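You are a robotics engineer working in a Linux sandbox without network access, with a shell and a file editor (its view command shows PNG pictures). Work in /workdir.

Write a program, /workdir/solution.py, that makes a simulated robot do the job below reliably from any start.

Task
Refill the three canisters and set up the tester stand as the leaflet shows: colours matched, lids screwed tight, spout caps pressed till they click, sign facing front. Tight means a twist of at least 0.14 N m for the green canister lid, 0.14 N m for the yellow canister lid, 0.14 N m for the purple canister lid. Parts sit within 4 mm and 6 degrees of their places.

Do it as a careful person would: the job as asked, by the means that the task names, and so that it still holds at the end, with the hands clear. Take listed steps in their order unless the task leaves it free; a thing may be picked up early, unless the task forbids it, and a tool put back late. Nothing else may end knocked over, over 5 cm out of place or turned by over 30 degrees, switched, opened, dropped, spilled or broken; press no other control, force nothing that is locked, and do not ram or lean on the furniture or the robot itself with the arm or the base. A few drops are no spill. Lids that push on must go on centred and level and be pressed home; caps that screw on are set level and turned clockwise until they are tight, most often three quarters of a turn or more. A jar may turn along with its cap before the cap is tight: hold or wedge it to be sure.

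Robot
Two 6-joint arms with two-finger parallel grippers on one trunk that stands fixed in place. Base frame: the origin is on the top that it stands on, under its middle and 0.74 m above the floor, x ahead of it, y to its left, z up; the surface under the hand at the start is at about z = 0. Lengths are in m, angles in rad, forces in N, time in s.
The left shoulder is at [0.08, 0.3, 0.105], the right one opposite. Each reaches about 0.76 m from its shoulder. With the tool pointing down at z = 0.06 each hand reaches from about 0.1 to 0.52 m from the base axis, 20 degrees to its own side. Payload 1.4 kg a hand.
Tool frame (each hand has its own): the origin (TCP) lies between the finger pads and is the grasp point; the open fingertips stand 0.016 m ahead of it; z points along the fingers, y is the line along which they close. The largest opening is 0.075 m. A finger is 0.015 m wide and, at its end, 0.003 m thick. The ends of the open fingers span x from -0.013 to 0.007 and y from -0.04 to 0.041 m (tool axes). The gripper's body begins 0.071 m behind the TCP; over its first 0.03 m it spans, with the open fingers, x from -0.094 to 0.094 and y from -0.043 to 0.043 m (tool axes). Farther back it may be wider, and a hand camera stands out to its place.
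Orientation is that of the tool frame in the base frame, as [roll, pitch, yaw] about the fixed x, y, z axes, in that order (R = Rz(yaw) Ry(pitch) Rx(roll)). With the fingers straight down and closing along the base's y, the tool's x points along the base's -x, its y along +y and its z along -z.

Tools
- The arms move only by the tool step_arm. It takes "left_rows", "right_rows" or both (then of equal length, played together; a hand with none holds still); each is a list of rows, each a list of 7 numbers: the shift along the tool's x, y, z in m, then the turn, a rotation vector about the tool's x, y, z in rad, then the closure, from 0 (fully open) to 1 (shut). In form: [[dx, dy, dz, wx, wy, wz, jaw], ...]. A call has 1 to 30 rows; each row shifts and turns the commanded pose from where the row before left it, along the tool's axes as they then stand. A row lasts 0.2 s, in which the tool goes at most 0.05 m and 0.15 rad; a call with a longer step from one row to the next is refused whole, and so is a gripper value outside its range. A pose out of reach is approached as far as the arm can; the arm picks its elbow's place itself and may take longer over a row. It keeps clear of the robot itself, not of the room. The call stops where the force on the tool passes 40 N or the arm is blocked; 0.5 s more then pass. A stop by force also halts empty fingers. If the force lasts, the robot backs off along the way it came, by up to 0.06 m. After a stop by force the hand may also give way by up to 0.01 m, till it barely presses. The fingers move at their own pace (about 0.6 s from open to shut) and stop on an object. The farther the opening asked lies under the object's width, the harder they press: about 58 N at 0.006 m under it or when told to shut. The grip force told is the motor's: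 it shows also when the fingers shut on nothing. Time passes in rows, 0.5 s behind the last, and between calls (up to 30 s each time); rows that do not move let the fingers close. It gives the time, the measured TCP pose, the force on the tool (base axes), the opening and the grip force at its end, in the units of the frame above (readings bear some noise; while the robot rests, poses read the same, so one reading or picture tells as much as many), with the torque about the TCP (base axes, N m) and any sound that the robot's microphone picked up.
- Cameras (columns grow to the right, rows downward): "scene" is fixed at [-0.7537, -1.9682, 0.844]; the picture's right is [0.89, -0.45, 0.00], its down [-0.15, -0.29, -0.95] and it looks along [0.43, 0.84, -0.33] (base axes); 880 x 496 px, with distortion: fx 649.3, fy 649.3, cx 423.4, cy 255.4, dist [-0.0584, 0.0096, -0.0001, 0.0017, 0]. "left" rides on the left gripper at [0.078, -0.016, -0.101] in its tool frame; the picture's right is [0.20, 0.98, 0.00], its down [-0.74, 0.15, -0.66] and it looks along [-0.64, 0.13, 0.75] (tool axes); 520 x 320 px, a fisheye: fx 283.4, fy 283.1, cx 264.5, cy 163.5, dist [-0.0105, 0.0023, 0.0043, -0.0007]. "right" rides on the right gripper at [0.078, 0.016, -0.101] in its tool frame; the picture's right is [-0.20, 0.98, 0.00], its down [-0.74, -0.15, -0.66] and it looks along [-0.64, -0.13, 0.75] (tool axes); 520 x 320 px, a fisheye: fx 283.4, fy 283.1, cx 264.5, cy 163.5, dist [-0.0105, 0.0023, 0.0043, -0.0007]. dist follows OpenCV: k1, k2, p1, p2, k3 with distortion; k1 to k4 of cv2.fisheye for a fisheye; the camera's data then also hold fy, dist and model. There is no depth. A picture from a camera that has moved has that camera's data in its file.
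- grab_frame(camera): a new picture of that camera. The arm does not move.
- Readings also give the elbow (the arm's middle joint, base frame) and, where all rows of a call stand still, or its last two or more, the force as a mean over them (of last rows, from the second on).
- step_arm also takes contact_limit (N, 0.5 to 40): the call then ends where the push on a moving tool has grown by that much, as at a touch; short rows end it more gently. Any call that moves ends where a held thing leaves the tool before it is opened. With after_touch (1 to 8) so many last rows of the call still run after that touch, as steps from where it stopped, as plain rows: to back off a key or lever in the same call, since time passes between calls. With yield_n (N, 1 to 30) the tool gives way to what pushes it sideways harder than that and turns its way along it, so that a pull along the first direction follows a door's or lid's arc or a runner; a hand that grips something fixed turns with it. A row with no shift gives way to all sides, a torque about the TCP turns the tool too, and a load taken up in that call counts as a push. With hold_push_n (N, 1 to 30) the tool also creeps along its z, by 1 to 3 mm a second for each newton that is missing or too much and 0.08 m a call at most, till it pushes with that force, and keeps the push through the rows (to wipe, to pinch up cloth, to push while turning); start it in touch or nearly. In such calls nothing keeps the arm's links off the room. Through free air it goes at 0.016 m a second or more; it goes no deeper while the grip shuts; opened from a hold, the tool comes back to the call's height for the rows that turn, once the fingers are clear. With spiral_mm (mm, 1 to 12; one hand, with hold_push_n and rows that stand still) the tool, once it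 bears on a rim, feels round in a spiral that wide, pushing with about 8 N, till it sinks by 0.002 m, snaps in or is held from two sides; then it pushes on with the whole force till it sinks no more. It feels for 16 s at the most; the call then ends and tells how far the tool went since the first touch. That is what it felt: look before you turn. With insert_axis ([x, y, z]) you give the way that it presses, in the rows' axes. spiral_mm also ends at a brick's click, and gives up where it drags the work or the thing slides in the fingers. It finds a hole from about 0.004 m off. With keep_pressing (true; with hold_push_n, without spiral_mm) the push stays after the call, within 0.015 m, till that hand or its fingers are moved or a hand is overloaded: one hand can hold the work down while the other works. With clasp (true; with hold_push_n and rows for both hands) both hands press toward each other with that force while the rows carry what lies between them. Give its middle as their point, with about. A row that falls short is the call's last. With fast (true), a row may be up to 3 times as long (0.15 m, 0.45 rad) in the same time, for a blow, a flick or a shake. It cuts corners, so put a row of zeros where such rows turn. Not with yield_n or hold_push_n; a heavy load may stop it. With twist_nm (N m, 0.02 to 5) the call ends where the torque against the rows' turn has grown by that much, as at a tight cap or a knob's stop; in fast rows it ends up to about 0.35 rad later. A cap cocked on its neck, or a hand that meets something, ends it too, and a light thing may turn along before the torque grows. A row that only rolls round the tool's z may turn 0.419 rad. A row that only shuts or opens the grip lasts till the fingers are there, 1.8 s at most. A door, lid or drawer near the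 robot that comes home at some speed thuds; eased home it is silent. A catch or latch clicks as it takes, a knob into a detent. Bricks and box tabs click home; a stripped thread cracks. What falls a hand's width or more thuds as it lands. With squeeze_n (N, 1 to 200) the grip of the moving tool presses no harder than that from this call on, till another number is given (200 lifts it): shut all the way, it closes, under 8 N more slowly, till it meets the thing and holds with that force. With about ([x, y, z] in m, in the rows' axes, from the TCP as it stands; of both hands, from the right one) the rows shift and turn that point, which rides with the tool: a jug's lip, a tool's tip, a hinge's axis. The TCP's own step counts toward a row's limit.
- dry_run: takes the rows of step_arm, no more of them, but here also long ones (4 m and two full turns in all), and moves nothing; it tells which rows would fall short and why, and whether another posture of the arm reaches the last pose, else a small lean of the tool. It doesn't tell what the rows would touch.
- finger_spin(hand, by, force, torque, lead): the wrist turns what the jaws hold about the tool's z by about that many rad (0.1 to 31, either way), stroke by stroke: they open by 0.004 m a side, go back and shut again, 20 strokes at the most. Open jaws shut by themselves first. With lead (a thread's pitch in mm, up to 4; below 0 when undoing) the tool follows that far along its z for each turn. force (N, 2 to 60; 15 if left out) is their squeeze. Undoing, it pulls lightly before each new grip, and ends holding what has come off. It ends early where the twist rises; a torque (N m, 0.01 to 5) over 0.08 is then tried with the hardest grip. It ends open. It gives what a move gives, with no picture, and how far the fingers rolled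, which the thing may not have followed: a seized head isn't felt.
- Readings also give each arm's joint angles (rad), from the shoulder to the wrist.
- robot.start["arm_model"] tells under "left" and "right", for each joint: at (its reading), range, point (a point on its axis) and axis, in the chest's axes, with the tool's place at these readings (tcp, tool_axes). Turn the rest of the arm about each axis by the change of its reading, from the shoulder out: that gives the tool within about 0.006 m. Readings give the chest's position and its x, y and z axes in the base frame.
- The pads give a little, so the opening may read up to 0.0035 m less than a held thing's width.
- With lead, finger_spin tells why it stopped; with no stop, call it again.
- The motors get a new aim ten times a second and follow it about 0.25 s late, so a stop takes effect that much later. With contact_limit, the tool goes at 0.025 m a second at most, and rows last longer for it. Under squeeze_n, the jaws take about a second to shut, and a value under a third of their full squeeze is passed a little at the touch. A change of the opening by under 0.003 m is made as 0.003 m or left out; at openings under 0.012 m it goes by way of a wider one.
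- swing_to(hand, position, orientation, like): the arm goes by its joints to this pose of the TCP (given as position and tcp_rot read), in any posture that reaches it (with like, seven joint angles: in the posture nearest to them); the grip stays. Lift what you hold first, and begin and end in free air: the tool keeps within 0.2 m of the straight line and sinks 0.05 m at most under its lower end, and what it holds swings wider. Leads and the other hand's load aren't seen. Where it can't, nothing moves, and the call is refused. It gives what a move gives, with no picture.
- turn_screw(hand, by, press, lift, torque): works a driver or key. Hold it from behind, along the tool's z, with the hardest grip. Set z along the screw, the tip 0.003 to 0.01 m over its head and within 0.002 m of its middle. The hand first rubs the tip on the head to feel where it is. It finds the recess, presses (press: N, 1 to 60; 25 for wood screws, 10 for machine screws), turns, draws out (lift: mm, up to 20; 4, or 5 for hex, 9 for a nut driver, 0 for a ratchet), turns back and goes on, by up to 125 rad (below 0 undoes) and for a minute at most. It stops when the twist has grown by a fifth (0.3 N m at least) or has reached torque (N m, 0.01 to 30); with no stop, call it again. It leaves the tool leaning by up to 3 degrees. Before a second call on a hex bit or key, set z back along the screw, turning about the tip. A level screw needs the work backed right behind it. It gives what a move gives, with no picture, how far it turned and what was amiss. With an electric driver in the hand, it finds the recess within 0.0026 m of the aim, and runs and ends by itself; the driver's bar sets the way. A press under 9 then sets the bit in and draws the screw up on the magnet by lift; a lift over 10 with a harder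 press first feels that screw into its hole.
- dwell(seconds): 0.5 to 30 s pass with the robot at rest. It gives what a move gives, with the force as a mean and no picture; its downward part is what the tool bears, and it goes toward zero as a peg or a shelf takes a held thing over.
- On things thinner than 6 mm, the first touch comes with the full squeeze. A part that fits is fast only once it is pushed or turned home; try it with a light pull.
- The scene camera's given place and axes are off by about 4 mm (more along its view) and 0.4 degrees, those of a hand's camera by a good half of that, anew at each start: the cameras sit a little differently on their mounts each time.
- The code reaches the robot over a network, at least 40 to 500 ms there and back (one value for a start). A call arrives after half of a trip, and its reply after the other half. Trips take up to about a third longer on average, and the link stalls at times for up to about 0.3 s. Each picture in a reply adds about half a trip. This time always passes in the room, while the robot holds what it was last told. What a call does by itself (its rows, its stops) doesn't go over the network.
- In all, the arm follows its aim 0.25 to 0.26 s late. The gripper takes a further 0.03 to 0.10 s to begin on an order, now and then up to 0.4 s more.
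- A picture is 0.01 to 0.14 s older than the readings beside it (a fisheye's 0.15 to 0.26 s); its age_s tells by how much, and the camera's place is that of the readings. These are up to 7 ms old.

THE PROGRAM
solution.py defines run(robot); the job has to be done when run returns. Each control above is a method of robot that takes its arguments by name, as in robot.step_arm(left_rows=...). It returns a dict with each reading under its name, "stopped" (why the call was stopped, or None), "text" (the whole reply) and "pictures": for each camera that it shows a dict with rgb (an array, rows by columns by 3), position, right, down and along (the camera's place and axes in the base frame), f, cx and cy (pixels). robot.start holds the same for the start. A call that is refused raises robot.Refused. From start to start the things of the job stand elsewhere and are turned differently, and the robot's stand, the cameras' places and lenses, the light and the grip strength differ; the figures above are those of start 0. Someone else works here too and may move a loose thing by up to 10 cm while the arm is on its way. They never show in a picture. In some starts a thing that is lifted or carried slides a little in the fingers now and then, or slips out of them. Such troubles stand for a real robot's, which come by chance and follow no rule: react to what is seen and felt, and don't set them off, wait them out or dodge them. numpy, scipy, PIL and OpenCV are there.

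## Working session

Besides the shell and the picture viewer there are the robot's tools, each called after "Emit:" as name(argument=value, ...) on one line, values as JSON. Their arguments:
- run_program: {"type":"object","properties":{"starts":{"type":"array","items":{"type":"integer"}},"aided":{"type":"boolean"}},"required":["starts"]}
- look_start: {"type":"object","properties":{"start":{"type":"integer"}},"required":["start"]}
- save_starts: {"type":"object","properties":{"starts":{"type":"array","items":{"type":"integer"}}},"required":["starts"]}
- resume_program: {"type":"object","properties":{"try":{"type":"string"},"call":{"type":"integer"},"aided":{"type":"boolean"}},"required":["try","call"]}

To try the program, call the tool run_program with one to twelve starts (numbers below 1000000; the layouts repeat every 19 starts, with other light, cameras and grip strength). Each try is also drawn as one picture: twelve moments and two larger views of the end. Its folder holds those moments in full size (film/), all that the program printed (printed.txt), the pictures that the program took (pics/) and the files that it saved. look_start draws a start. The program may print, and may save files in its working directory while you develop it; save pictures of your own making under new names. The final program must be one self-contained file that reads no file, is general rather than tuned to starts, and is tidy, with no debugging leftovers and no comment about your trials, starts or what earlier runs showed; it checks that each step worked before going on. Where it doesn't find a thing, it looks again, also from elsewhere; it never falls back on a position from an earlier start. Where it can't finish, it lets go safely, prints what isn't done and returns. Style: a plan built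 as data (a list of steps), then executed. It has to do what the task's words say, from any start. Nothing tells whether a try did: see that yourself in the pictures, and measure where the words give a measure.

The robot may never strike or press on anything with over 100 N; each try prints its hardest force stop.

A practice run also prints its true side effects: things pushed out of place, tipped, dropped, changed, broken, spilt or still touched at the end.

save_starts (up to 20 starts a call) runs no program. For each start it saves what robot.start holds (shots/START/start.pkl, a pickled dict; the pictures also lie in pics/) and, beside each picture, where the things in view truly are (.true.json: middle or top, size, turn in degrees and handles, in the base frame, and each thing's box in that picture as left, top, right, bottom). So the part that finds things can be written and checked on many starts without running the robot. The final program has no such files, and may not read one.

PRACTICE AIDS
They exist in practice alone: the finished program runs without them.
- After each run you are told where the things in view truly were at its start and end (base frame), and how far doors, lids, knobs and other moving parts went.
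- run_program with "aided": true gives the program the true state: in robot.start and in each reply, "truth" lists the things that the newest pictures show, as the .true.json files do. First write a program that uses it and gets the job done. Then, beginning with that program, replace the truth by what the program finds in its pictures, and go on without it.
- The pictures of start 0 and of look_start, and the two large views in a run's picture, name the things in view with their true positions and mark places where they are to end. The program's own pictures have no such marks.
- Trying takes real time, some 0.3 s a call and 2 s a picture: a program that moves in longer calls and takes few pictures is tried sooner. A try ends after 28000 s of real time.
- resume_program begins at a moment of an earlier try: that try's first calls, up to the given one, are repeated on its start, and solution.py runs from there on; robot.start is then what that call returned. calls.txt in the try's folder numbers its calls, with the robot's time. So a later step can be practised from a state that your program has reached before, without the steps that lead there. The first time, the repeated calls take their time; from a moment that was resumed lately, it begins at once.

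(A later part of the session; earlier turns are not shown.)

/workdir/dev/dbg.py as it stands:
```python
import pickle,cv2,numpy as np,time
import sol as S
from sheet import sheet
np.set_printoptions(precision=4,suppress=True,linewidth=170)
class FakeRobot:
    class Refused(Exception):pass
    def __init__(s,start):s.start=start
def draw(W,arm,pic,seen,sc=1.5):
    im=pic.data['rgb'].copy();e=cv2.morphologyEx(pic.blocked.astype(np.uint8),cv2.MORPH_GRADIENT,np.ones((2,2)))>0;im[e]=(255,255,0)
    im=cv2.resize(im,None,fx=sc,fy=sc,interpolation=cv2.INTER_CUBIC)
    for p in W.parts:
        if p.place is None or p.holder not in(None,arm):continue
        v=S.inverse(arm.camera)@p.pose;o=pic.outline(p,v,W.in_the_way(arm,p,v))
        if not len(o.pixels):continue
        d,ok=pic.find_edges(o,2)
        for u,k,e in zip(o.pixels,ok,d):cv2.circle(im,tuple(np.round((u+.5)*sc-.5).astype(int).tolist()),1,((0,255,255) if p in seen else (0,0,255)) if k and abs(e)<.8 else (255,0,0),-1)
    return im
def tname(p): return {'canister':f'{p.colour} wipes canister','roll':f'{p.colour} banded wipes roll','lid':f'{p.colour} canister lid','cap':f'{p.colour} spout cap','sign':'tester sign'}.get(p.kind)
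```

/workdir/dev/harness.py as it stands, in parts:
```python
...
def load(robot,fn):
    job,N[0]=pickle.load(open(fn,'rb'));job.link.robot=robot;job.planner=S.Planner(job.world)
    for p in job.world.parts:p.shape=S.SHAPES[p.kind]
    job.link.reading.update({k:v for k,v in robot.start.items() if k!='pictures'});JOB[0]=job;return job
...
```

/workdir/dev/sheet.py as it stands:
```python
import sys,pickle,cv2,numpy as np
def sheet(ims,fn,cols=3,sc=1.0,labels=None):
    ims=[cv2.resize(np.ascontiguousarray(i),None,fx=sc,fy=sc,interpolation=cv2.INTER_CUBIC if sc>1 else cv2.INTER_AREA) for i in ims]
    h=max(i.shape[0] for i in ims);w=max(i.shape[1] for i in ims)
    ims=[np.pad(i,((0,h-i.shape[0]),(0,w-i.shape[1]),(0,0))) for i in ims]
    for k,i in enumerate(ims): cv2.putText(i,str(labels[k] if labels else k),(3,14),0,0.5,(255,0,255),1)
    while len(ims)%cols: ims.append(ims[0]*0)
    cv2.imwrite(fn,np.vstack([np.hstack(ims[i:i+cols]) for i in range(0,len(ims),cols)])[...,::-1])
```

```bash
cd /workdir/dev; head -22 ../runs/013*/trace.txt | cut -c1-200; cat > kq.py <<'E'
from dbg import *
import sys,glob
K=sum([pickle.load(open(f,'rb')) for r in sys.argv[1:] for f in glob.glob(f'/workdir/runs/{r}*/klog.pkl')],[])
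X=[];Y=[]
for n,side,q,qa,err,F,M,(T,piv,ax) in K:
    if qa is None:continue
    qa=qa+err[S.OFFSETS]+err[S.PLAY];J=np.vstack([np.cross(ax,T[:3,3]-piv).T,ax.T]);tau=-J.T@np.r_[F,M];X.append(qa-q);Y.append(tau)
    if len(X)<16:print(n,((qa-q)*1e3).round(0),tau.round(2))
X=np.array(X);Y=np.array(Y)
for j in range(6):
    c=np.polyfit(X[:,j],Y[:,j],1);print(j,c.round(2),'res',np.std(Y[:,j]-np.polyval(c,X[:,j])).round(3),'spread',X[:,j].std().round(4))
E
python3 kq.py 013
```

```text
#225 look l d0.1/0.09 [ sta glid ycan rsig] seat[-1.5 0.9 3.8] tilt[-0.5 -0.1] held[-0.4 0.  6.6] true[0.334, 0.127, 0.11] tilt2
#226 set_gap 1 {'squeeze_n': 45} l p[328.9 128.8 117.8] F[ 2. -2. 8.] M[0.02, 0.16, -0.01] g60.1/42.2 
#227 1 l p[329. 128.8 117. ] F[ 2. -3. 10.] M[0.11, 0.26, 0.03] g60.1/42.0 
[-1.1  0. ]
#228 1 l p[327.6 129.1 116.7] F[ 2. -2. 14.] M[0.04, 0.31, -0.02] g60.1/42.4 
[-1.4  0. ]
#229 1 l p[327.9 129.7 116.4] F[ 3. -3. 16.] M[0.07, 0.34, 0.07] g60.1/42.0 
[-1.7  0.2]
#230 1 l p[327.4 128.4 116. ] F[ 1. -2. 18.] M[0.06, 0.47, 0.01] g60.1/41.9 
[-2.3  0.7]
#231 look l d0.8/0.15 [ sta glid ycan rsig] seat[-2.4 -0.3 3.2] tilt[-2.3 -0.2] held[-0.3 0.  6.7] true[0.332, 0.127, 0.11] tilt3
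#232 1 l p[327.6 128.2 117.2] F[ 0. -1. 14.] M[0.03, 0.37, -0.02] g60.1/42.0 
#233 1 l p[328. 128.7 117. ] F[-3. 2. 9.] M[-0.02, 0.26, 0.01] g60.1/42.2 
#234 1 l p[328.7 128.2 117.7] F[-2. 2. 6.] M[-0.03, 0.17, 0.02] g60.1/41.6 
#235 1 l p[328.7 127.4 117.8] F[-3. 2. 2.] M[-0.04, 0.12, -0.05] g60.1/42.1 
#236 1 l p[330.4 127.6 117.7] F[-3. 0. 4.] M[-0.07, 0.13, 0.02] g60.1/42.4 
#237 1 l p[328.4 127.1 117.8] F[ 3. -2. 8.] M[-0.03, 0.18, 0.0] g60.1/42.4 
#238 1 l p[329.4 128.5 117.8] F[ 1. -2. 7.] M[-0.05, 0.17, 0.04] g60.1/42.2 
#239 1 l p[327.8 126.7 117.4] F[-2. 2. 4.] M[-0.02, 0.11, -0.01] g60.1/41.6 
#240 1 l p[328.4 127.5 117.4] F[-0. 0. 6.] M[-0.02, 0.15, 0.03] g60.1/41.5 
#241 look l d0.6/0.05 [ sta glid ycan rsig] seat[-1. -0.4 3.1] tilt[-1.1 -0.3] held[-0.2 0.  6.8] true[0.334, 0.126, 0.109] tilt2
#242 set_gap 1 l p[329.3 127.4 118.1] F[ 0. -2. 0.] M[0.04, 0.0, 0.0] g74.9/0.0 
226 [  5.  19.  20. -20.   2.   3.] [-0.21  2.37  2.51  0.39 -0.09  0.09]
227 [  5.  20.  35. -37.   2.   4.] [-0.29  2.84  2.93  0.31 -0.11  0.05]
228 [  1.  31.  40. -47.  -2.   3.] [-0.18  3.87  3.51  0.03 -0.19  0.1 ]
229 [  3.  38.  51. -60.  -2.   3.] [-0.17  4.54  4.35  0.26 -0.25  0.05]
230 [ -1.  51.  54. -63.  -2.   3.] [-0.39  4.95  4.43 -0.06 -0.1   0.06]
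232 [ -1.  49.  38. -44.  -2.   3.] [-0.21  3.98  3.25 -0.34 -0.12  0.06]
233 [  1.  43.  24. -28.  -2.   3.] [-0.03  2.53  0.92 -1.3  -0.01 -0.11]
234 [  1.  34.  17. -18.  -2.   3.] [ 0.09  1.78  0.65 -0.89 -0.05 -0.08]
235 [-1. 24. 10. -8. -2.  3.] [ 0.14  0.74 -0.34 -0.97 -0.01 -0.03]
236 [ -4.  27.   5. -12.  -2.  -4.] [-0.35  1.07  0.21 -0.7   0.25 -0.13]
237 [  5.  12.  25. -12.  -2.   9.] [ 0.13  2.39  2.62  0.5  -0.22  0.12]
238 [ -6.  15.  22. -11.  -2.  -5.] [-0.31  1.97  1.92  0.18  0.09 -0.02]
239 [ 5. 30. -1. -9. -2.  8.] [ 0.09  1.06  0.04 -0.87 -0.03 -0.06]
240 [ -1.  20.  13. -12.  -2.   1.] [-0.02  1.6   1.13 -0.28 -0.03 -0.03]
242 [ -1.  22.  15. -13.  -4.   1.] [-0.43  0.11  0.38  0.26  0.16 -0.01]
0 [19.74 -0.03] res 0.207 spread 0.005
1 [69.15 -0.06] res 0.97 spread 0.0171
2 [69.27  0.21] res 0.68 spread 0.0204
3 [-3.09 -0.22] res 0.537 spread 0.0179
4 [10.33 -0.01] res 0.141 spread 0.0053
5 [ 7.13 -0.02] res 0.078 spread 0.0055
```

```bash
cd /workdir/dev; cat build.sh; wc -l src/*.py harness.py; cat src/1_head.py src/2_arm.py
```

```text
#!/bin/bash
cd /workdir/dev; cat src/[0-9]*.py > sol.py
  240 src/1_head.py
  198 src/2_arm.py
  353 src/3_vision.py
  184 src/4_plan.py
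  141 src/5_job.py
   57 harness.py
 1173 total
"""Refill the three wipes canisters and set up the tester stand as its leaflet shows.

The hand cameras find every part by fitting its outline to the edges in their pictures.
One Kalman filter holds the parts' poses together with the errors of both arms' readings,
so each picture also calibrates the arm that took it. The job is a list of steps, and each
step is checked by sight or feel before the next begins. Units are m, rad, N and s.
"""
import itertools
from collections import namedtuple

import cv2
import numpy as np
from scipy.ndimage import binary_closing, minimum_filter1d
from scipy.spatial.distance import cdist
from scipy.spatial.transform import Rotation

COLOURS = ("green", "yellow", "purple")
UP = np.array([0.0, 0.0, 1.0])


class Trouble(Exception):
    """An action did not work out; the step may be tried again."""


# ---------------------------------------------------------------- poses

def turn(vector):
    return cv2.Rodrigues(np.asarray(vector, float))[0]


def turn_vector(matrix):
    return Rotation.from_matrix(matrix).as_rotvec()


def pose(position=(0, 0, 0), axes=np.eye(3)):
    result = np.eye(4)
    result[:3, :3], result[:3, 3] = axes, position
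    return result


def inverse(frame):
    return pose(-frame[:3, :3].T @ frame[:3, 3], frame[:3, :3].T)


def twist_pose(twist):
    return pose(twist[:3], turn(twist[3:]))


def adjoint(frame):
    """Takes a small shift and turn in the frame's own axes to the outer axes."""
    axes = frame[:3, :3]
    return np.block([[axes, np.cross(frame[:3, 3], axes.T).T], [np.zeros((3, 3)), axes]])


def apply(frame, points):
    return np.asarray(points) @ frame[:3, :3].T + frame[:3, 3]


def shifted(frame, shift):
    return pose(frame[:3, 3] + shift, frame[:3, :3])


def turned(frame, vector, pivot):
    axes = turn(vector)
    return pose(pivot - axes @ pivot, axes) @ frame


def blend(first, second, share):
    swing = turn_vector(second[:3, :3] @ first[:3, :3].T)
    return pose(first[:3, 3] + share * (second[:3, 3] - first[:3, 3]), turn(share * swing) @ first[:3, :3])


def nearest_axes(columns):
    left, _, right = np.linalg.svd(np.array(columns, float).T)
    return left @ right


def tool_axes(heading, lean):
    """Fingers down, leaning towards the heading and closing across it."""
    return turn(UP * heading) @ turn([0, -lean, 0]) @ np.diag([-1.0, 1.0, -1.0])


def lean_of(frame):
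    """The angle between a frame's z and the vertical."""
    return float(np.arccos(np.clip(frame[2, 2], -1, 1)))


def length(vector):
    return float(np.linalg.norm(vector))


# ---------------------------------------------------------------- the parts' shapes
# Each has its origin under its middle, with z up. An edge's shade names what lies on its
# inner side: a colour, "own" for the part's colour, "light", "dark" or "any".

Tube = namedtuple("Tube", "y inner outer bottom top")
Box = namedtuple("Box", "low high")
Circle = namedtuple("Circle", "y radius z outward upward shade")
Flank = namedtuple("Flank", "radius bottom top shade")
Line = namedtuple("Line", "start end inward facing shade")
Shape = namedtuple("Shape", "solids edges width height colour_z")

RING_Y = {"green": 0.095, "yellow": 0.0, "purple": -0.095}
PLATE_Z, RING_Z, SLOT_X, RAIL_Z, BLOCK_SLOT_Z = 0.006, 0.03, -0.066, 0.0153, 0.005


def rectangle(x0, x1, y, z, sense, shade, facing=0):
    """Four level edges. With facing, each counts only from its outer (1) or inner (-1) side."""
    sides = [((x0, -y), (x0, y), (1, 0)), ((x1, -y), (x1, y), (-1, 0)),
             ((x0, y), (x1, y), (0, -1)), ((x0, -y), (x1, -y), (0, 1))]
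    return [Line((*a, z), (*b, z), (sense * u, sense * v, 0), (-facing * u, -facing * v, 0) if facing else UP, shade)
            for a, b, (u, v) in sides]


def stand_shape():
    solids = [Box((-0.078, -0.145, 0), (0.039, 0.145, PLATE_Z)),
              Box((SLOT_X - 0.006, -0.08, 0), (SLOT_X + 0.006, 0.08, RAIL_Z))]
    edges = (rectangle(-0.0775, 0.0391, 0.1444, PLATE_Z, 1, "dark", -1) + rectangle(-0.0775, 0.0391, 0.1444, 0, 1, "dark", 1)
             + rectangle(SLOT_X - 0.006, SLOT_X + 0.006, 0.0796, RAIL_Z, 1, "light")
             + rectangle(SLOT_X - 0.0019, SLOT_X + 0.0019, 0.0755, RAIL_Z, -1, "light"))
    for colour, y in RING_Y.items():
        solids.append(Tube(y, 0.0282, 0.032, 0, RING_Z - 0.0005))
        edges += [Circle(y, 0.032, RING_Z, -1, 0, colour), Circle(y, 0.0276, RING_Z - 0.002, 1, 0, colour),
                  Circle(y, 0.032, PLATE_Z, 0, 1, colour), Circle(y, 0.0277, PLATE_Z, 0, 1, colour)]
    return Shape(solids, edges, 0.29, RING_Z, 0.02)


def sign_shape():
    """A thin red board along y, with its printed face towards -x."""
    x, y, z = 0.0015, 0.075, 0.045
    edges = [Line((-x, -y, z), (-x, y, z), (1, 0, 0), UP, "own"), Line((x, -y, z), (x, y, z), (-1, 0, 0), (-1, 0, 0), "own")]
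    edges += [Line((-x, end, z), (x, end, z), (0, -np.sign(end), 0), (-1, 0, 0), "own") for end in (-y, y)]
    for side, shade in ((1, "own"), (-1, "any")):
        for end in (-y, y):
            edges += [Line((side * x, 0.7 * end, 0), (side * x, end, 0), UP, (side, 0, 0), shade),
                      Line((side * x, end, 0), (side * x, end, z), (0, -np.sign(end), 0), (side, 0, 0), shade)]
    return Shape([Box((-x, -y, 0), (x, y, z))], edges, 2 * x, z, 0.035)


def fingers_shape():
    """The edges of the open fingers that their own camera sees, in the tool frame."""
    edges = []
    for side in (-1, 1):
        edges.append(Line((-0.0088, side * 0.0375, 0.012), (-0.0389, side * 0.0375, -0.03), (1, 0, 0), (1, 0, 0), "dark"))
        edges += [Line((0.0076, side * y0, z0), (0.0076, side * y1, z1), (0, -side, 0), (1, 0, 0), "dark")
                  for y0, z0, y1, z1 in ((0.0396, 0.012, 0.0426, -0.005), (0.0434, -0.012, 0.0549, -0.04))]
    return Shape([], edges, 0, 0, 0.1)


SHAPES = {
    "fingers": fingers_shape(),
    "stand": stand_shape(),
    "sign": sign_shape(),
    "block": Shape([Box((-0.016, -0.05, 0), (0.016, 0.05, 0.015))], [], 0.032, 0.015, 0),
    "canister": Shape([Tube(0, 0.0238, 0.0262, 0, 0.099)],
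                      [Circle(0, 0.0264, 0.0003, 0, 1, "light"), Circle(0, 0.0266, 0.0106, 0, 1, "own"),
                       Circle(0, 0.0267, 0.0814, 0, -1, "own"), Flank(0.0268, 0.015, 0.077, "own"),
                       Circle(0, 0.0268, 0.0999, -1, 0, "light"), Circle(0, 0.0232, 0.0989, 1, 0, "light")], 0.053, 0.1, 0.046),
    "roll": Shape([Tube(0, 0, 0.0212, 0, 0.0816), Tube(0, 0, 0.005, 0, 0.101)],
                  [Circle(0, 0.0219, 0.0157, 0, 1, "own"), Circle(0, 0.0219, 0.0543, 0, -1, "own"), Flank(0.022, 0.019, 0.051, "own"),
                   Flank(0.022, 0.057, 0.079, "any"), Circle(0, 0.0211, 0.0815, -1, 0, "light")], 0.044, 0.101, 0.035),
    "lid": Shape([Tube(0, 0.009, 0.0306, 0, 0.0167), Tube(0, 0.009, 0.012, 0, 0.023)],
                 [Circle(0, 0.0306, 0, 0, 1, "own"), Circle(0, 0.0306, 0.0167, -1, 0, "own"),
                  Circle(0, 0.0088, 0.023, 1, 0, "own")], 0.0612, 0.023, 0.012),
    "cap": Shape([Tube(0, 0, 0.016, 0, 0.0124)],
                 [Circle(0, 0.016, 0, 0, 1, "own"), Circle(0, 0.016, 0.0124, -1, 0, "own")], 0.032, 0.014, 0.009),
}


def sample_edge(edge, eye):
    """Points on an edge as seen from the eye, with its direction and the way to its inner side."""
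    if isinstance(edge, Circle):
        angles = np.linspace(0, 2 * np.pi, 48 if edge.radius > 0.01 else 20, endpoint=False)
        out = np.c_[np.cos(angles), np.sin(angles), 0 * angles]
        return out * edge.radius + [0, edge.y, edge.z], np.cross(UP, out), out * edge.outward + UP * edge.upward
    if isinstance(edge, Flank):
        spread = np.arccos(min(1, edge.radius / max(length(eye[:2]), 1e-6)))
        angles = np.arctan2(eye[1], eye[0]) + np.repeat([-spread, spread], 12)
        out = np.c_[np.cos(angles), np.sin(angles), 0 * angles]
        return out * edge.radius + np.outer(np.tile(np.linspace(edge.bottom, edge.top, 12), 2), UP), out * 0 + UP, -out
    run = np.subtract(edge.end, edge.start)
    count = int(np.clip(length(run) / 0.005, 2, 24))
    points = edge.start + np.outer((np.arange(count) + 0.5) / count, run)
    if np.dot(eye - edge.start, edge.facing) < 0:
        points = points[:0]
    return points, points * 0 + run / length(run), points * 0 + edge.inward


def hides(solid, eye, points, grow):
    """Which points the solid, grown by so much, hides from the eye."""
    ray = points - eye
    ray[np.abs(ray) < 1e-9] = 1e-9
    if isinstance(solid, Box):
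        ends = np.array([(np.array(solid.low) - grow - eye) / ray, (np.array(solid.high) + grow - eye) / ray])
        return np.maximum(ends.min(0).max(1), 0) < np.minimum(ends.max(0).min(1), 1)
    ends = np.clip((np.array([[solid.bottom - grow], [solid.top + grow]]) - eye[2]) / ray[:, 2], 0, 1)
    first, last = ends.min(0), ends.max(0)
    start, ray = eye[:2] - [0, solid.y], ray[:, :2]
    closest = np.clip(-(ray @ start) / (ray ** 2).sum(1), first, last)
    radii = np.linalg.norm(start + np.array([first, closest, last])[..., None] * ray, axis=2)
    return (last > first) & (radii[1] < solid.outer + grow) & (radii.max(0) > solid.inner - grow)


def distance_to(solid, points):
    if isinstance(solid, Box):
        outside = np.maximum(solid.low - points, points - solid.high)
    else:
        outside = np.stack([np.hypot(points[..., 0], points[..., 1] - solid.y) - solid.outer,
                            np.maximum(solid.bottom - points[..., 2], points[..., 2] - solid.top)], -1)
    return np.linalg.norm(np.maximum(outside, 0), axis=-1) + np.minimum(outside.max(-1), 0)


def surface_points(solid):
    if isinstance(solid, Box):
        return np.array(list(itertools.product(*map(np.linspace, solid.low, solid.high, (2, 9, 3)))))
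    angles = np.linspace(0, 2 * np.pi, 10, endpoint=False)
    return np.array([[radius * np.cos(a), solid.y + radius * np.sin(a), z] for z in np.linspace(solid.bottom, solid.top, 4)
                     for radius, a in [(0, 0), *itertools.product([solid.outer], angles)]])


class Part:
    """A thing on the bench. While an arm holds it, its place is told in that tool's frame."""

    def __init__(self, kind, colour=None):
        self.kind, self.colour, self.shape = kind, colour, SHAPES[kind]
        self.name = f"{colour} {kind}" if colour in COLOURS else kind
        self.place = None
        self.holder = None
        self.support = None
        self.states = None

    @property
    def pose(self):
        return self.holder.tool @ self.place if self.holder else self.place

    @property
    def position(self):
        return self.pose[:3, 3]


# ---------------------------------------------------------------- the arms

JOINTS = [0, 1, 3, 4, 5, 6]
SQUARE = np.array([0, 0, 1, 1, 1, 0]) * np.pi / 2
OPEN_GAP = 0.075
# A finger's sections, in the tool frame: z, its two ends in x, and its thickness.
FINGER = [(0.016, -0.007, 0.0075, 0.003), (0.0, -0.018, 0.0075, 0.005), (-0.015, -0.029, 0.008, 0.008),
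          (-0.03, -0.041, 0.008, 0.014), (-0.045, -0.062, 0.008, 0.023), (-0.06, -0.095, 0.008, 0.029)]
PAD = np.array([-0.001, 0.0, 0.008])
# An arm's errors: joint offsets, play in the joints, and the poses of its base and its tool.
OFFSETS, PLAY, BASE, TOOL = (slice(6 * i, 6 * i + 6) for i in range(4))
PLAY_SPREAD = 0.0022
ERROR_SPREAD = np.repeat([0.025, PLAY_SPREAD, 0.007, 0.015, 0.005, 0.01], [6, 6, 3, 3, 3, 3])


def finger_points(gap, side, count=2):
    return np.array([[x, side * (gap / 2 + y), z] for z, back, front, thickness in FINGER
                     for x in np.linspace(back, front, count) for y in (0, thickness)])


class Arm:
    """One arm: its kinematics, its calibration and the calls that move it."""

    def __init__(self, link, side):
        self.link, self.side = link, side
        start = link.reading
        model, chest = start["arm_model"][side], np.array(start["chest position"])
        self.limits = np.array(model["range"])[JOINTS]
        self.zero = np.array(model["at"])[JOINTS]
        self.pivots = np.array(model["point"])[JOINTS] + chest
        self.axes = np.array([axis / length(axis) for axis in np.array(model["axis"])[JOINTS]])
        self.tip = pose(model["tcp"] + chest, nearest_axes(model["tool_axes"]))
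        self.tip, self.pivots, self.axes = self.chain(SQUARE)
        self.zero = SQUARE
        told = pose(self.read("position"), Rotation.from_euler("xyz", self.read("tcp_rot")).as_matrix())
        camera = start["pictures"][side]
        self.mount = inverse(told) @ pose(camera["position"], nearest_axes([camera[k] for k in ("right", "down", "along")]))
        self.mount_checked = False
        self.errors = np.zeros(len(ERROR_SPREAD))
        self.states = None
        self.seen_at = self.joints
        self.aim = self.chain(self.joints)[0]
        self.jaw = 0.0
        self.load = None

    def read(self, name):
        return self.link.reading[f"{self.side}_{name}"]

    @property
    def joints(self):
        return np.array(self.read("joint angles"))[JOINTS]

    @property
    def gap(self):
        return self.read("finger_gap")

    @property
    def tool(self):
        return self.true_tool(self.joints)

    @property
    def camera(self):
        return self.tool @ self.mount

    def chain(self, joints):
        """The uncalibrated tool pose, and a point on each joint's axis with its direction."""
        frame, pivots, axes = np.eye(4), [], []
        for pivot, axis, angle in zip(self.pivots, self.axes, joints - self.zero):
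            pivots.append(apply(frame, pivot))
            axes.append(frame[:3, :3] @ axis)
            frame = frame @ turned(np.eye(4), axis * angle, pivot)
        return frame @ self.tip, np.array(pivots), np.array(axes)

    def base_error(self):
        return pose(self.pivots[0]) @ twist_pose(self.errors[BASE]) @ pose(-self.pivots[0])

    def true_tool(self, joints):
        frame = self.chain(joints + self.errors[OFFSETS] + self.errors[PLAY])[0]
        return self.base_error() @ frame @ twist_pose(self.errors[TOOL])

    def error_twists(self):
        """How each error moves the hand, as twists in the base frame."""
        _, pivots, axes = self.chain(self.joints + self.errors[OFFSETS])
        joints = adjoint(self.base_error()) @ np.vstack([np.cross(pivots, axes).T, axes.T])
        return np.hstack([joints, joints, adjoint(pose(self.pivots[0])), adjoint(self.tool)])

    def solve(self, tool, margin=0.02):
        """The joint readings that put the tool truly at this pose, or None."""
        frame = inverse(self.base_error()) @ tool @ inverse(twist_pose(self.errors[TOOL])) @ inverse(self.tip)
        base, shoulder, elbow, wrist = self.pivots[:4]
        hub = np.array([*self.pivots[5, :2], self.pivots[4, 2]])
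        centre = apply(frame, hub) - base
        heading = np.arctan2(centre[1], centre[0])
        rest = turn(-UP * heading) @ frame[:3, :3]
        pitch = np.arctan2(rest[0, 2], rest[2, 2])
        reach = turn(-UP * heading) @ centre + base - turn([0, pitch, 0]) @ (hub - wrist) - shoulder
        upper, fore = length(elbow - shoulder), length(wrist - elbow)
        cosine = (reach @ reach - upper ** 2 - fore ** 2) / (2 * upper * fore)
        if abs(cosine) > 0.96:
            return None
        bend = np.arccos(cosine)
        lift = np.arctan2(reach[0], reach[2]) - np.arctan2(fore * np.sin(bend), upper + fore * cosine)
        bend -= np.arctan2((wrist - elbow)[0], (wrist - elbow)[2])
        joints = SQUARE - self.errors[OFFSETS] - self.errors[PLAY] + [
            heading * self.axes[0, 2], lift, bend, pitch - lift - bend,
            np.arcsin(np.clip(-rest[1, 2], -1, 1)) * self.axes[4, 0], np.arctan2(rest[1, 0], rest[1, 1]) * self.axes[5, 2]]
        inside = (joints > self.limits[:, 0] + margin) & (joints < self.limits[:, 1] - margin)
        return joints if inside.all() and abs(joints[4] - SQUARE[4]) < 1.3 else None

    def hand_balls(self, gap):
        """Balls (x, y, z, radius) that cover the fingers, gripper and camera, in the tool frame."""
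        points = np.vstack([finger_points(gap, side, 6) for side in (-1, 1)]
                           + [list(itertools.product(np.linspace(-0.098, 0.01, 6), np.linspace(-0.045, 0.045, 5), [-0.063, -0.09]))])
        lens = self.mount[:3, 3]
        balls = [[*(lens + [0.009, 0, -0.011]), 0.021], [0.04, lens[1] / 2, -0.12, 0.012], [0.01, 0, -0.123, 0.012]]
        balls += [[-0.044, 0, z, 0.032] for z in (-0.11, -0.145, -0.18)]
        return np.vstack([np.c_[points, np.zeros(len(points))], balls])

    def link_balls(self, joints):
        """Balls along the base and upper arm, and along the forearm and wrist."""
        _, pivots, axes = self.chain(joints + self.errors[OFFSETS])
        near = [[*self.pivots[0, :2], 0.04, 0.055]] + [[*p, 0.042] for p in np.linspace(pivots[1], pivots[2], 8)]
        far = [[*p, 0.04] for p in np.linspace(pivots[2], pivots[3], 7)]
        far.append([*(pivots[4] + 0.02 * axes[4] * self.axes[4, 0]), 0.042])
        return np.array(near), np.array(far)

    def body_balls(self):
        hand = self.hand_balls(self.gap)
        return np.vstack([np.c_[apply(self.tool, hand[:, :3]), hand[:, 3]], *self.link_balls(self.joints)])

    def strain(self, joints):
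        """A cost for a posture that is twisted or close to a joint's end."""
        slack = np.minimum(joints - self.limits[:, 0], self.limits[:, 1] - joints)
        return (np.clip(1 - slack / 0.25, 0, None) ** 2).sum() + 0.08 * joints[5] ** 2 + 0.8 * (joints[4] - SQUARE[4]) ** 2 + max(0, 0.7 - joints[2])

    def play(self, aims, **options):
        """Send the aim through these uncalibrated poses. Returns why it was stopped, or None."""
        rows = []
        for aim in aims:
            step = inverse(self.aim) @ aim
            count = int(max(length(step[:3, 3]) / 0.048, length(turn_vector(step[:3, :3])) / 0.145)) + 1
            for stop in [blend(self.aim, aim, (i + 1) / count) for i in range(count)]:
                step = inverse(self.aim) @ stop
                rows.append([*map(float, step[:3, 3]), *map(float, turn_vector(step[:3, :3])), float(self.jaw)])
                self.aim = stop
        for first in range(0, len(rows), 30):
            stopped = self.link.call("step_arm", **{f"{self.side}_rows": rows[first:first + 30]}, **options)["stopped"]
            if stopped:
                self.aim = self.chain(self.joints)[0]
                return stopped
        return None

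    def travel(self, path):
        """Follow joint waypoints through free air."""
        aims = [self.chain(joints)[0] for joints in path]
        stopped = self.play(aims)
        if stopped:
            raise Trouble(f"the {self.side} arm was stopped: {stopped}")
        self.aim = blend(self.aim, self.chain(self.joints)[0], 0.25)

    def aim_for(self, tool):
        """The uncalibrated pose that belongs to a true one close to where the tool is."""
        joints = self.solve(tool, -0.2)
        if joints is None:
            raise Trouble(f"the {self.side} arm cannot reach there")
        return self.chain(joints)[0]

    def move(self, tools, **options):
        """Go through these true poses, keeping the aim's present lead over the tool."""
        lead = inverse(self.chain(self.joints)[0]) @ self.aim
        return self.play([self.aim_for(tool) @ lead for tool in tools], **options)

    def glide(self, tools, **options):
        """Aim at these true poses themselves."""
        return self.play([self.aim_for(tool) for tool in tools], **options)

    def set_gap(self, gap, **options):
        self.jaw = float(np.clip(1 - gap / OPEN_GAP, 0, 1))
        self.play([self.aim], **options)


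class Link:
    """The calls to the robot, with the newest readings and what was heard."""

    def __init__(self, robot):
        self.robot, self.reading = robot, dict(robot.start)
        self.sounds = []

    def call(self, name, **arguments):
        try:
            reply = getattr(self.robot, name)(**arguments)
        except self.robot.Refused as refusal:
            raise Trouble(f"{name} was refused: {refusal}") from None
        self.reading.update(reply)
        self.sounds += [word for word in ("click", "thud", "crack") if word in reply["text"]]
        return reply
```

```bash
cd /workdir/dev; cat src/3_vision.py
```

```text
# ---------------------------------------------------------------- pictures

Outline = namedtuple("Outline", "points pixels normals shades")
Fit = namedtuple("Fit", "twist information evidence share count")


class Picture:
    """A hand camera's picture, with a map of each shade and of what the fingers hide."""

    def __init__(self, data, arm):
        self.data = data
        self.image = cv2.GaussianBlur(data["rgb"].astype(np.float32), (0, 0), 0.6)
        self.size = np.array(self.image.shape[1::-1])
        self.blocked = np.zeros(self.size[::-1], bool)
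        logs = np.log(self.image + 12)
        tint = logs[..., 1] - (logs[..., 0] + logs[..., 2]) / 2
        bench = (tint > 0.08) & (tint < 0.25)
        if bench.mean() > 0.03:
            logs += np.log([122, 147, 133], dtype=np.float32) - np.median(logs[bench], axis=0)
        red, green, blue = logs.transpose(2, 0, 1)
        self.shades = {
            "green": np.minimum(green - red - 0.19, green - blue - 0.1) / 0.22,
            "yellow": (np.minimum(red, green) - blue - 3 * np.maximum(0, red - green - 0.3)) / 0.4,
            "purple": np.minimum(blue - green, 2.5 * (red - green + 0.12)) / 0.25,
            "red": (red - green - 0.15 - 1.5 * np.maximum(0, np.abs(green - blue) - 0.15)) / 0.25,
            "light": 3 * (red - 4.6) - 8 * np.minimum(np.abs(green - red), 0.2), "dark": 3 * (4.9 - green), "any": np.ones_like(red)}
        self.bench = (np.abs(green - red - 0.186) < 0.07) & (np.abs(green - blue - 0.1) < 0.06) & (green > 4.3)
        if not arm.mount_checked and arm.gap > OPEN_GAP - 0.001:
            self.check_mount(arm)
        self.blocked = self.finger_mask(arm)

    def project(self, points):
        data = self.data
        radius = np.hypot(points[..., 0], points[..., 1]) + 1e-12
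        angle = np.arctan2(radius, points[..., 2])
        scale = angle * np.polyval([*data["dist"][::-1], 1], angle ** 2) / radius
        return points[..., :2] * scale[..., None] * [data["f"], data["fy"]] + [data["cx"], data["cy"]]

    def rays(self, pixels):
        data = self.data
        flat = (pixels - np.array([data["cx"], data["cy"]])) / [data["f"], data["fy"]]
        bent = np.linalg.norm(flat, axis=1) + 1e-12
        angle = bent / np.polyval([*data["dist"][::-1], 1], bent ** 2)
        return np.c_[flat * (np.sin(angle) / bent)[:, None], np.cos(angle)]

    def check_mount(self, arm):
        """Correct the camera's place on the hand by where it sees the open fingers."""
        fit = self.fit(Part("fingers"), inverse(arm.mount), np.diag(np.repeat([0.0025, 0.003], 3) ** 2), [])
        if fit and fit.share > 0.85:
            arm.mount, arm.mount_checked = inverse(twist_pose(fit.twist)) @ arm.mount, True

    def finger_mask(self, arm):
        mask = np.zeros(self.size[::-1], np.uint8)
        for side in (-1, 1):
            sections = self.project(apply(inverse(arm.mount), finger_points(arm.gap, side))).reshape(-1, 4, 2)
            for pair in zip(sections, sections[1:]):
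                cv2.fillConvexPoly(mask, cv2.convexHull(np.vstack(pair).astype(np.int32)), 1)
        mask[int(0.84 * self.size[1]):] = 1
        return cv2.dilate(mask, cv2.getStructuringElement(cv2.MORPH_ELLIPSE, (9, 9))) > 0

    def shows(self, pixels):
        inside = ((pixels > 3) & (pixels < self.size - 4)).all(1)
        inside[inside] = ~self.blocked[pixels[inside, 1].astype(int), pixels[inside, 0].astype(int)]
        return inside

    def shade_at(self, shades, pixels):
        """Each row of pixels read in its own shade's map."""
        pixels = pixels.astype(np.float32)
        values = np.zeros(pixels.shape[:2], np.float32)
        for shade in set(shades):
            rows = shades == shade
            values[rows] = cv2.remap(self.shades[shade], pixels[rows], None, cv2.INTER_LINEAR, borderMode=cv2.BORDER_REPLICATE)
        return values

    def outline(self, part, view, others):
        """The part's visible edges if it stood at the pose `view` in the camera frame."""
        eye = inverse(view)[:3, 3]
        pieces = [sample_edge(edge, eye) for edge in part.shape.edges]
        points, along, inward = (np.vstack(column) for column in zip(*pieces))
        shades = np.repeat([part.colour if e.shade == "own" else e.shade for e in part.shape.edges], [len(p[0]) for p in pieces])
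        seen = apply(view, points)
        pixels = self.project(seen)
        along, inward = (self.project(apply(view, points + 1e-4 * way)) - pixels for way in (along, inward))
        normals = along[:, ::-1] * [1, -1] / (np.linalg.norm(along, axis=1)[:, None] + 1e-12)
        breadth = (normals * inward).sum(1) * np.linalg.norm(seen, axis=1) / (1e-4 * self.data["f"])
        keep = self.shows(pixels) & (np.abs(breadth) > 0.12)
        for solid in part.shape.solids:
            keep[keep] = ~hides(solid, eye, points[keep], -0.0005)
        for other, other_view in others:
            into = inverse(other_view)
            for solid in other.shape.solids:
                keep[keep] = ~hides(solid, into[:3, 3], apply(into, seen[keep]), 0.002)
        return Outline(points[keep], pixels[keep], -np.sign(breadth[keep])[:, None] * normals[keep], shades[keep])

    def best_shift(self, outline, reach):
        """The shift in the picture that lays the outline best on its shades."""
        pixels, normals, shades = (column[::1 + len(outline.pixels) // 150] for column in outline[1:])
        steps = np.linspace(-reach, reach, 2 * min(int(reach / 1.5) + 1, 15) + 1)
        shifts = np.array(list(itertools.product(steps, steps)))
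        inner, outer = (np.clip(self.shade_at(shades, (pixels + way * normals)[:, None] + shifts), 0.2, 1.2) for way in (-1.8, 2.2))
        weights = np.where(np.isin(shades, ("light", "dark")), 0.5, 1)
        return shifts[np.argmax(weights @ (inner - outer) * (1 - 0.1 * (shifts ** 2).sum(1) / reach ** 2))]

    def find_edges(self, outline, reach):
        """How far along its normal each point's edge lies, and whether one was found."""
        offsets = np.arange(-reach - 2, reach + 2.01, 0.5)
        pixels = (outline.pixels[:, None] + offsets[:, None] * outline.normals[:, None]).astype(np.float32)
        profile = cv2.remap(self.image, pixels, None, cv2.INTER_CUBIC, borderMode=cv2.BORDER_REPLICATE)
        profile[outline.shades == "red"] @= np.array([[1, 0, 0], [-1, 0, 0], [0, 0, 0]], np.float32)
        slope = np.linalg.norm(profile[:, 5:-3] - profile[:, 3:-5], axis=2)
        shade = self.shade_at(outline.shades, pixels)
        inner, outer = shade[:, :-8], shade[:, 8:]
        fitting = np.where(np.isin(outline.shades, ("light", "dark"))[:, None], inner > outer + 0.15, inner > 0.7)
        peak = np.pad((slope[:, 1:-1] >= slope[:, :-2]) & (slope[:, 1:-1] > slope[:, 2:]), ((0, 0), (1, 1)))
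        offsets = offsets[4:-4]
        merit = (fitting & peak & (slope > 5)) * np.minimum(slope, 25) * np.exp(-0.5 * (offsets / (0.6 * reach)) ** 2)
        rows, best = np.arange(len(merit)), np.clip(merit.argmax(1), 1, len(offsets) - 2)
        before, top, after = (slope[rows, best + i] for i in (-1, 0, 1))
        fine = np.clip(0.5 * (before - after) / np.minimum(before - 2 * top + after, -1e-6), -0.5, 0.5)
        return offsets[best] + 0.5 * fine, merit[rows, best] > 0

    def pixel_rates(self, points, view):
        """How the points' pixels move with a twist of the part."""
        pixels = self.project(apply(view, points))
        moves = [np.eye(3)[i] for i in range(3)] + [np.cross(np.eye(3)[i], points) for i in range(3)]
        return np.stack([(self.project(apply(view, points + 1e-5 * move)) - pixels) / 1e-5 for move in moves], -1)

    def fit(self, part, view, spread, others):
        """Fit the part's outline, starting from `view` with that covariance. None if out of sight."""
        prior, twist = np.linalg.inv(spread), np.zeros(6)
        grain = max(1.0, 0.2 / length(apply(view, UP * part.shape.colour_z)))
        for reach in (None, 6, 4, 2.5, 2):
            now = view @ twist_pose(twist)
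            outline = self.outline(part, now, others)
            if len(outline.points) < 16:
                return None
            rates = self.pixel_rates(outline.points, now)
            if reach is None:
                doubt = np.sqrt(np.einsum("nai,ij,naj->na", rates, spread, rates).max(1).mean())
                misses = outline.normals @ self.best_shift(outline, np.clip(3 * doubt, 4, 45))
                found, scales, noise = np.ones(len(misses), bool), [100], 10.0
            else:
                misses, found = self.find_edges(outline, np.round(reach * grain))
                scales, noise = grain * np.maximum(reach * 0.6 ** np.arange(5), 0.5), grain
            rates = np.einsum("na,nai->ni", outline.normals, rates)
            misses = misses + rates @ twist
            for scale in scales:
                weights = found / (1 + ((misses - rates @ twist) / scale) ** 2) / noise ** 2
                information, evidence = (rates.T * weights) @ rates, rates.T @ (weights * misses)
                twist = np.linalg.solve(information + prior, evidence)
        agree = found & (np.abs(misses - rates @ twist) < 0.8 * grain)
        return Fit(twist, information, evidence, agree.mean(), int(agree.sum()))

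    def patches(self, colour):
        """The pixels of each sizeable patch of a colour."""
        mask = ((self.shades[colour] > 0.9) & ~self.blocked).astype(np.uint8)
        count, labels, stats, _ = cv2.connectedComponentsWithStats(cv2.morphologyEx(mask, cv2.MORPH_CLOSE, np.ones((3, 3))))
        return [np.argwhere(labels == i)[:, ::-1] for i in range(1, count) if stats[i, cv2.CC_STAT_AREA] > 90]

    def covers(self, part, view, pixels):
        """The share of the pixels that the part would cover."""
        into = inverse(view)
        far = apply(into, self.rays(pixels[::1 + len(pixels) // 150]))
        return np.any([hides(solid, into[:3, 3], far, 0.002) for solid in part.shape.solids], axis=0).mean()


# ---------------------------------------------------------------- what is known of the bench

ON_BENCH = (0.03, 0.03, 0.0003, 0.001, 0.001, 0.2)
CELL = 0.01
GRID = np.stack(np.meshgrid(np.arange(0, 0.72, CELL), np.arange(-1, 1.1, CELL), [0.0], indexing="ij"), -1)[:, :, 0]
FIT_NOISE = np.diag(np.repeat([0.00025, 0.003], 3) ** 2)


class World:
    """The parts' poses and the arms' errors, with one covariance over them all."""

    def __init__(self, arms):
        self.arms = arms
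        self.stand, self.sign, self.block = Part("stand"), Part("sign", "red"), Part("block")
        self.parts = [self.stand] + [Part(k, c) for k in ("lid", "canister", "roll", "cap") for c in COLOURS] + [self.sign]
        size = 0
        for owner, count in [(arm, len(ERROR_SPREAD)) for arm in arms] + [(part, 6) for part in self.parts]:
            owner.states, size = slice(size, size + count), size + count
        self.covariance = np.diag(np.r_[ERROR_SPREAD, ERROR_SPREAD, np.zeros(6 * len(self.parts))] ** 2)
        self.votes = np.zeros(GRID.shape[:2])

    def part(self, kind, colour=None):
        return next(p for p in self.parts if p.kind == kind and colour in (None, p.colour))

    def known(self):
        return [part for part in self.parts + [self.block] if part.place is not None]

    def put(self, part, place, spread, holder=None, support=None):
        """Take the part to be at this place, whatever was thought before."""
        part.place, part.holder, part.support = place, holder, support
        self.covariance[part.states, :] = self.covariance[:, part.states] = 0
        self.doubt(part, spread)

    def doubt(self, part, spread):
        self.covariance[part.states, part.states] += np.diag(np.square(spread))

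    def forget(self, part):
        self.put(part, None, np.zeros(6))

    def account_for_motion(self, arm):
        """The play in a joint is drawn anew as the joint moves."""
        kept = np.exp(-np.abs(arm.joints - arm.seen_at) / 0.03 - 0.05)
        index = np.arange(arm.states.start, arm.states.stop)[PLAY]
        arm.errors[PLAY] *= kept
        arm.seen_at = arm.joints
        self.covariance[index, :] *= kept[:, None]
        self.covariance[:, index] *= kept
        self.covariance[index, index] += PLAY_SPREAD ** 2 * (1 - kept ** 2)
        self.covariance[arm.states, arm.states] += np.diag((0.01 * ERROR_SPREAD) ** 2)

    def sensitivity(self, arm, part):
        """How the states change the part's pose as that arm's camera sees it."""
        matrix = np.zeros((6, len(self.covariance)))
        if not part.holder:
            matrix[:, arm.states] = -adjoint(inverse(part.pose)) @ arm.error_twists()
        matrix[:, part.states] = np.eye(6)
        return matrix

    def in_the_way(self, arm, part, view):
        """The other parts that may hide this one, each with its pose in the camera frame."""
        into, result = inverse(arm.camera), []
        sight = apply(view, UP * part.shape.height / 2)
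        for other in self.known():
            other_view = into @ other.pose
            middle = apply(other_view, UP * other.shape.height / 2)
            aside = length(middle - sight * np.clip(middle @ sight / (sight @ sight), 0, 1))
            if other is not part and aside < sum(0.16 if p.kind == "stand" else 0.08 for p in (part, other)):
                result.append((other, other_view))
        return result

    def try_fit(self, arm, picture, part):
        view = inverse(arm.camera) @ part.pose
        if length(view[:3, 3]) > 0.62:
            return None
        matrix = self.sensitivity(arm, part)
        spread = matrix @ self.covariance @ matrix.T + FIT_NOISE
        fit = picture.fit(part, view, 2 * spread, self.in_the_way(arm, part, view))
        if fit and fit.twist @ np.linalg.solve(spread, fit.twist) > 40:
            return fit._replace(share=0.0)
        return fit

    def update(self, arm, part, fit):
        matrix = self.sensitivity(arm, part)
        cross = self.covariance @ matrix.T
        gain = cross @ np.linalg.inv(np.eye(6) + fit.information @ (matrix @ cross + FIT_NOISE))
        change = gain @ fit.evidence
        self.covariance -= gain @ fit.information @ cross.T
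        self.covariance = (self.covariance + self.covariance.T) / 2
        for each in self.arms:
            each.errors += change[each.states]
        for each in self.parts:
            if each.place is not None:
                each.place = each.place @ twist_pose(change[each.states])

    def observe(self, arm, picture):
        """Learn from a picture. Returns the parts that it shows where they were expected, or newly."""
        self.account_for_motion(arm)
        self.map_bench(arm, picture)
        seen = []
        for part in self.parts:
            if part.place is not None and part.holder in (None, arm):
                fit = self.try_fit(arm, picture, part)
                if fit and fit.share > 0.5 and fit.count >= 16:
                    self.update(arm, part, fit)
                    seen.append(part)
        seen += self.discover(arm, picture, seen)
        if self.sign in seen and not self.sign.holder and not self.sign.support:
            self.block.place = shifted(self.sign.pose, -UP * BLOCK_SLOT_Z)
            self.read_sign(arm, picture)
        return seen

    def map_bench(self, arm, picture):
        """Vote on which cells of the grid are bare bench."""
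        camera = arm.camera
        cells = np.linalg.norm(GRID - camera[:3, 3], axis=2) < 1.7 * camera[2, 3]
        pixels = picture.project(apply(inverse(camera), GRID[cells]))
        shown = picture.shows(pixels)
        cells[cells] = shown
        self.votes[cells] += picture.bench[tuple(pixels[shown, ::-1].T.astype(int))] - 0.4

    def guesses(self, arm, picture, part, colour, patch):
        """Where the part might stand if this patch of colour belongs to it."""
        camera = arm.camera
        rays = picture.rays(patch) @ camera[:3, :3].T
        if rays[:, 2].max() > -0.25:
            return []
        spots = camera[:3, 3] + rays * ((part.shape.colour_z - camera[2, 3]) / rays[:, 2:])
        middle = spots.mean(0) * [1, 1, 0]
        if not 0.02 < middle[0] < 0.66 or np.ptp(spots, axis=0).max() > (0.22 if part.kind != "cap" else 0.07):
            return []
        if part.kind == "stand":
            return [pose(middle, turn(UP * yaw)) @ pose([0, -RING_Y[colour], 0]) for yaw in (0, -0.2, 0.2)]
        if part.kind == "sign":
            (x, y), sides, angle = cv2.minAreaRect(spots[:, :2].astype(np.float32))
            yaw = (np.radians(angle) + np.pi / 2 * (sides[0] > sides[1]) + np.pi / 2) % np.pi - np.pi / 2
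            return [pose([x, y, BLOCK_SLOT_Z], turn(UP * yaw))] if max(sides) > 0.125 else []
        if part.shape.height > 0.05:
            towards = (camera[:3, 3] - middle) * [1, 1, 0]
            middle -= 0.3 * part.shape.width * towards / length(towards)
        return [pose(middle)]

    def discover(self, arm, picture, seen):
        """Explain patches of colour by loose parts that were not found where expected."""
        found = []
        for colour in COLOURS + ("red",):
            for patch in picture.patches(colour):
                into = inverse(arm.camera)
                shown = [p for p in self.known() if p in seen + found or p.holder or p.support or p is self.stand]
                if any(picture.covers(p, into @ p.pose, patch) > 0.5 for p in shown if p.colour in (colour, None)):
                    continue
                options = [p for p in self.parts if p not in shown and (p.colour == colour or p is self.stand and colour in COLOURS)]
                trials = [self.try_guess(arm, picture, part, guess, patch)
                          for part in options for guess in self.guesses(arm, picture, part, colour, patch)]
                trials = [trial for trial in trials if trial]
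                if trials:
                    _, part, guess, fit = max(trials, key=lambda trial: trial[0])
                    self.put(part, guess, ON_BENCH)
                    self.update(arm, part, fit)
                    found.append(part)
        return found

    def try_guess(self, arm, picture, part, guess, patch):
        kept = part.place, self.covariance.copy()
        self.put(part, guess, ON_BENCH)
        fit = self.try_fit(arm, picture, part)
        if fit and fit.share > 0.5:
            guess = guess @ twist_pose(fit.twist * [1, 1, 0, 0, 0, part.kind in ("stand", "sign")])
            self.put(part, guess, ON_BENCH)
            fit = self.try_fit(arm, picture, part)
        part.place, self.covariance = kept
        if fit and fit.share > (0.7 if part.place is None else 0.78) and fit.count >= (250 if part is self.stand else 32):
            cover = picture.covers(part, inverse(arm.camera) @ guess @ twist_pose(fit.twist), patch)
            if cover > 0.9:
                return fit.share * cover, part, guess, fit
        return None

    def read_sign(self, arm, picture):
        """The back of the sign is plain red: turn its frame round if the front looks so, or the back does not."""
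        view = inverse(arm.camera) @ self.sign.pose
        eye = inverse(view)[:3, 3]
        pixels = picture.project(apply(view, list(itertools.product([0], np.linspace(-0.06, 0.06, 13), (0.02, 0.027, 0.034)))))
        if abs(eye[0]) > 0.3 * length(eye) and picture.shows(pixels).all():
            plain = (picture.shade_at(np.array(["red"]), pixels[None]) > 0.8).mean() > 0.7
            if plain != (eye[0] > 0):
                self.put(self.sign, self.sign.pose @ pose(axes=turn(UP * np.pi)), (0.002, 0.002, 0.0003, 0.01, 0.01, 0.02))
```

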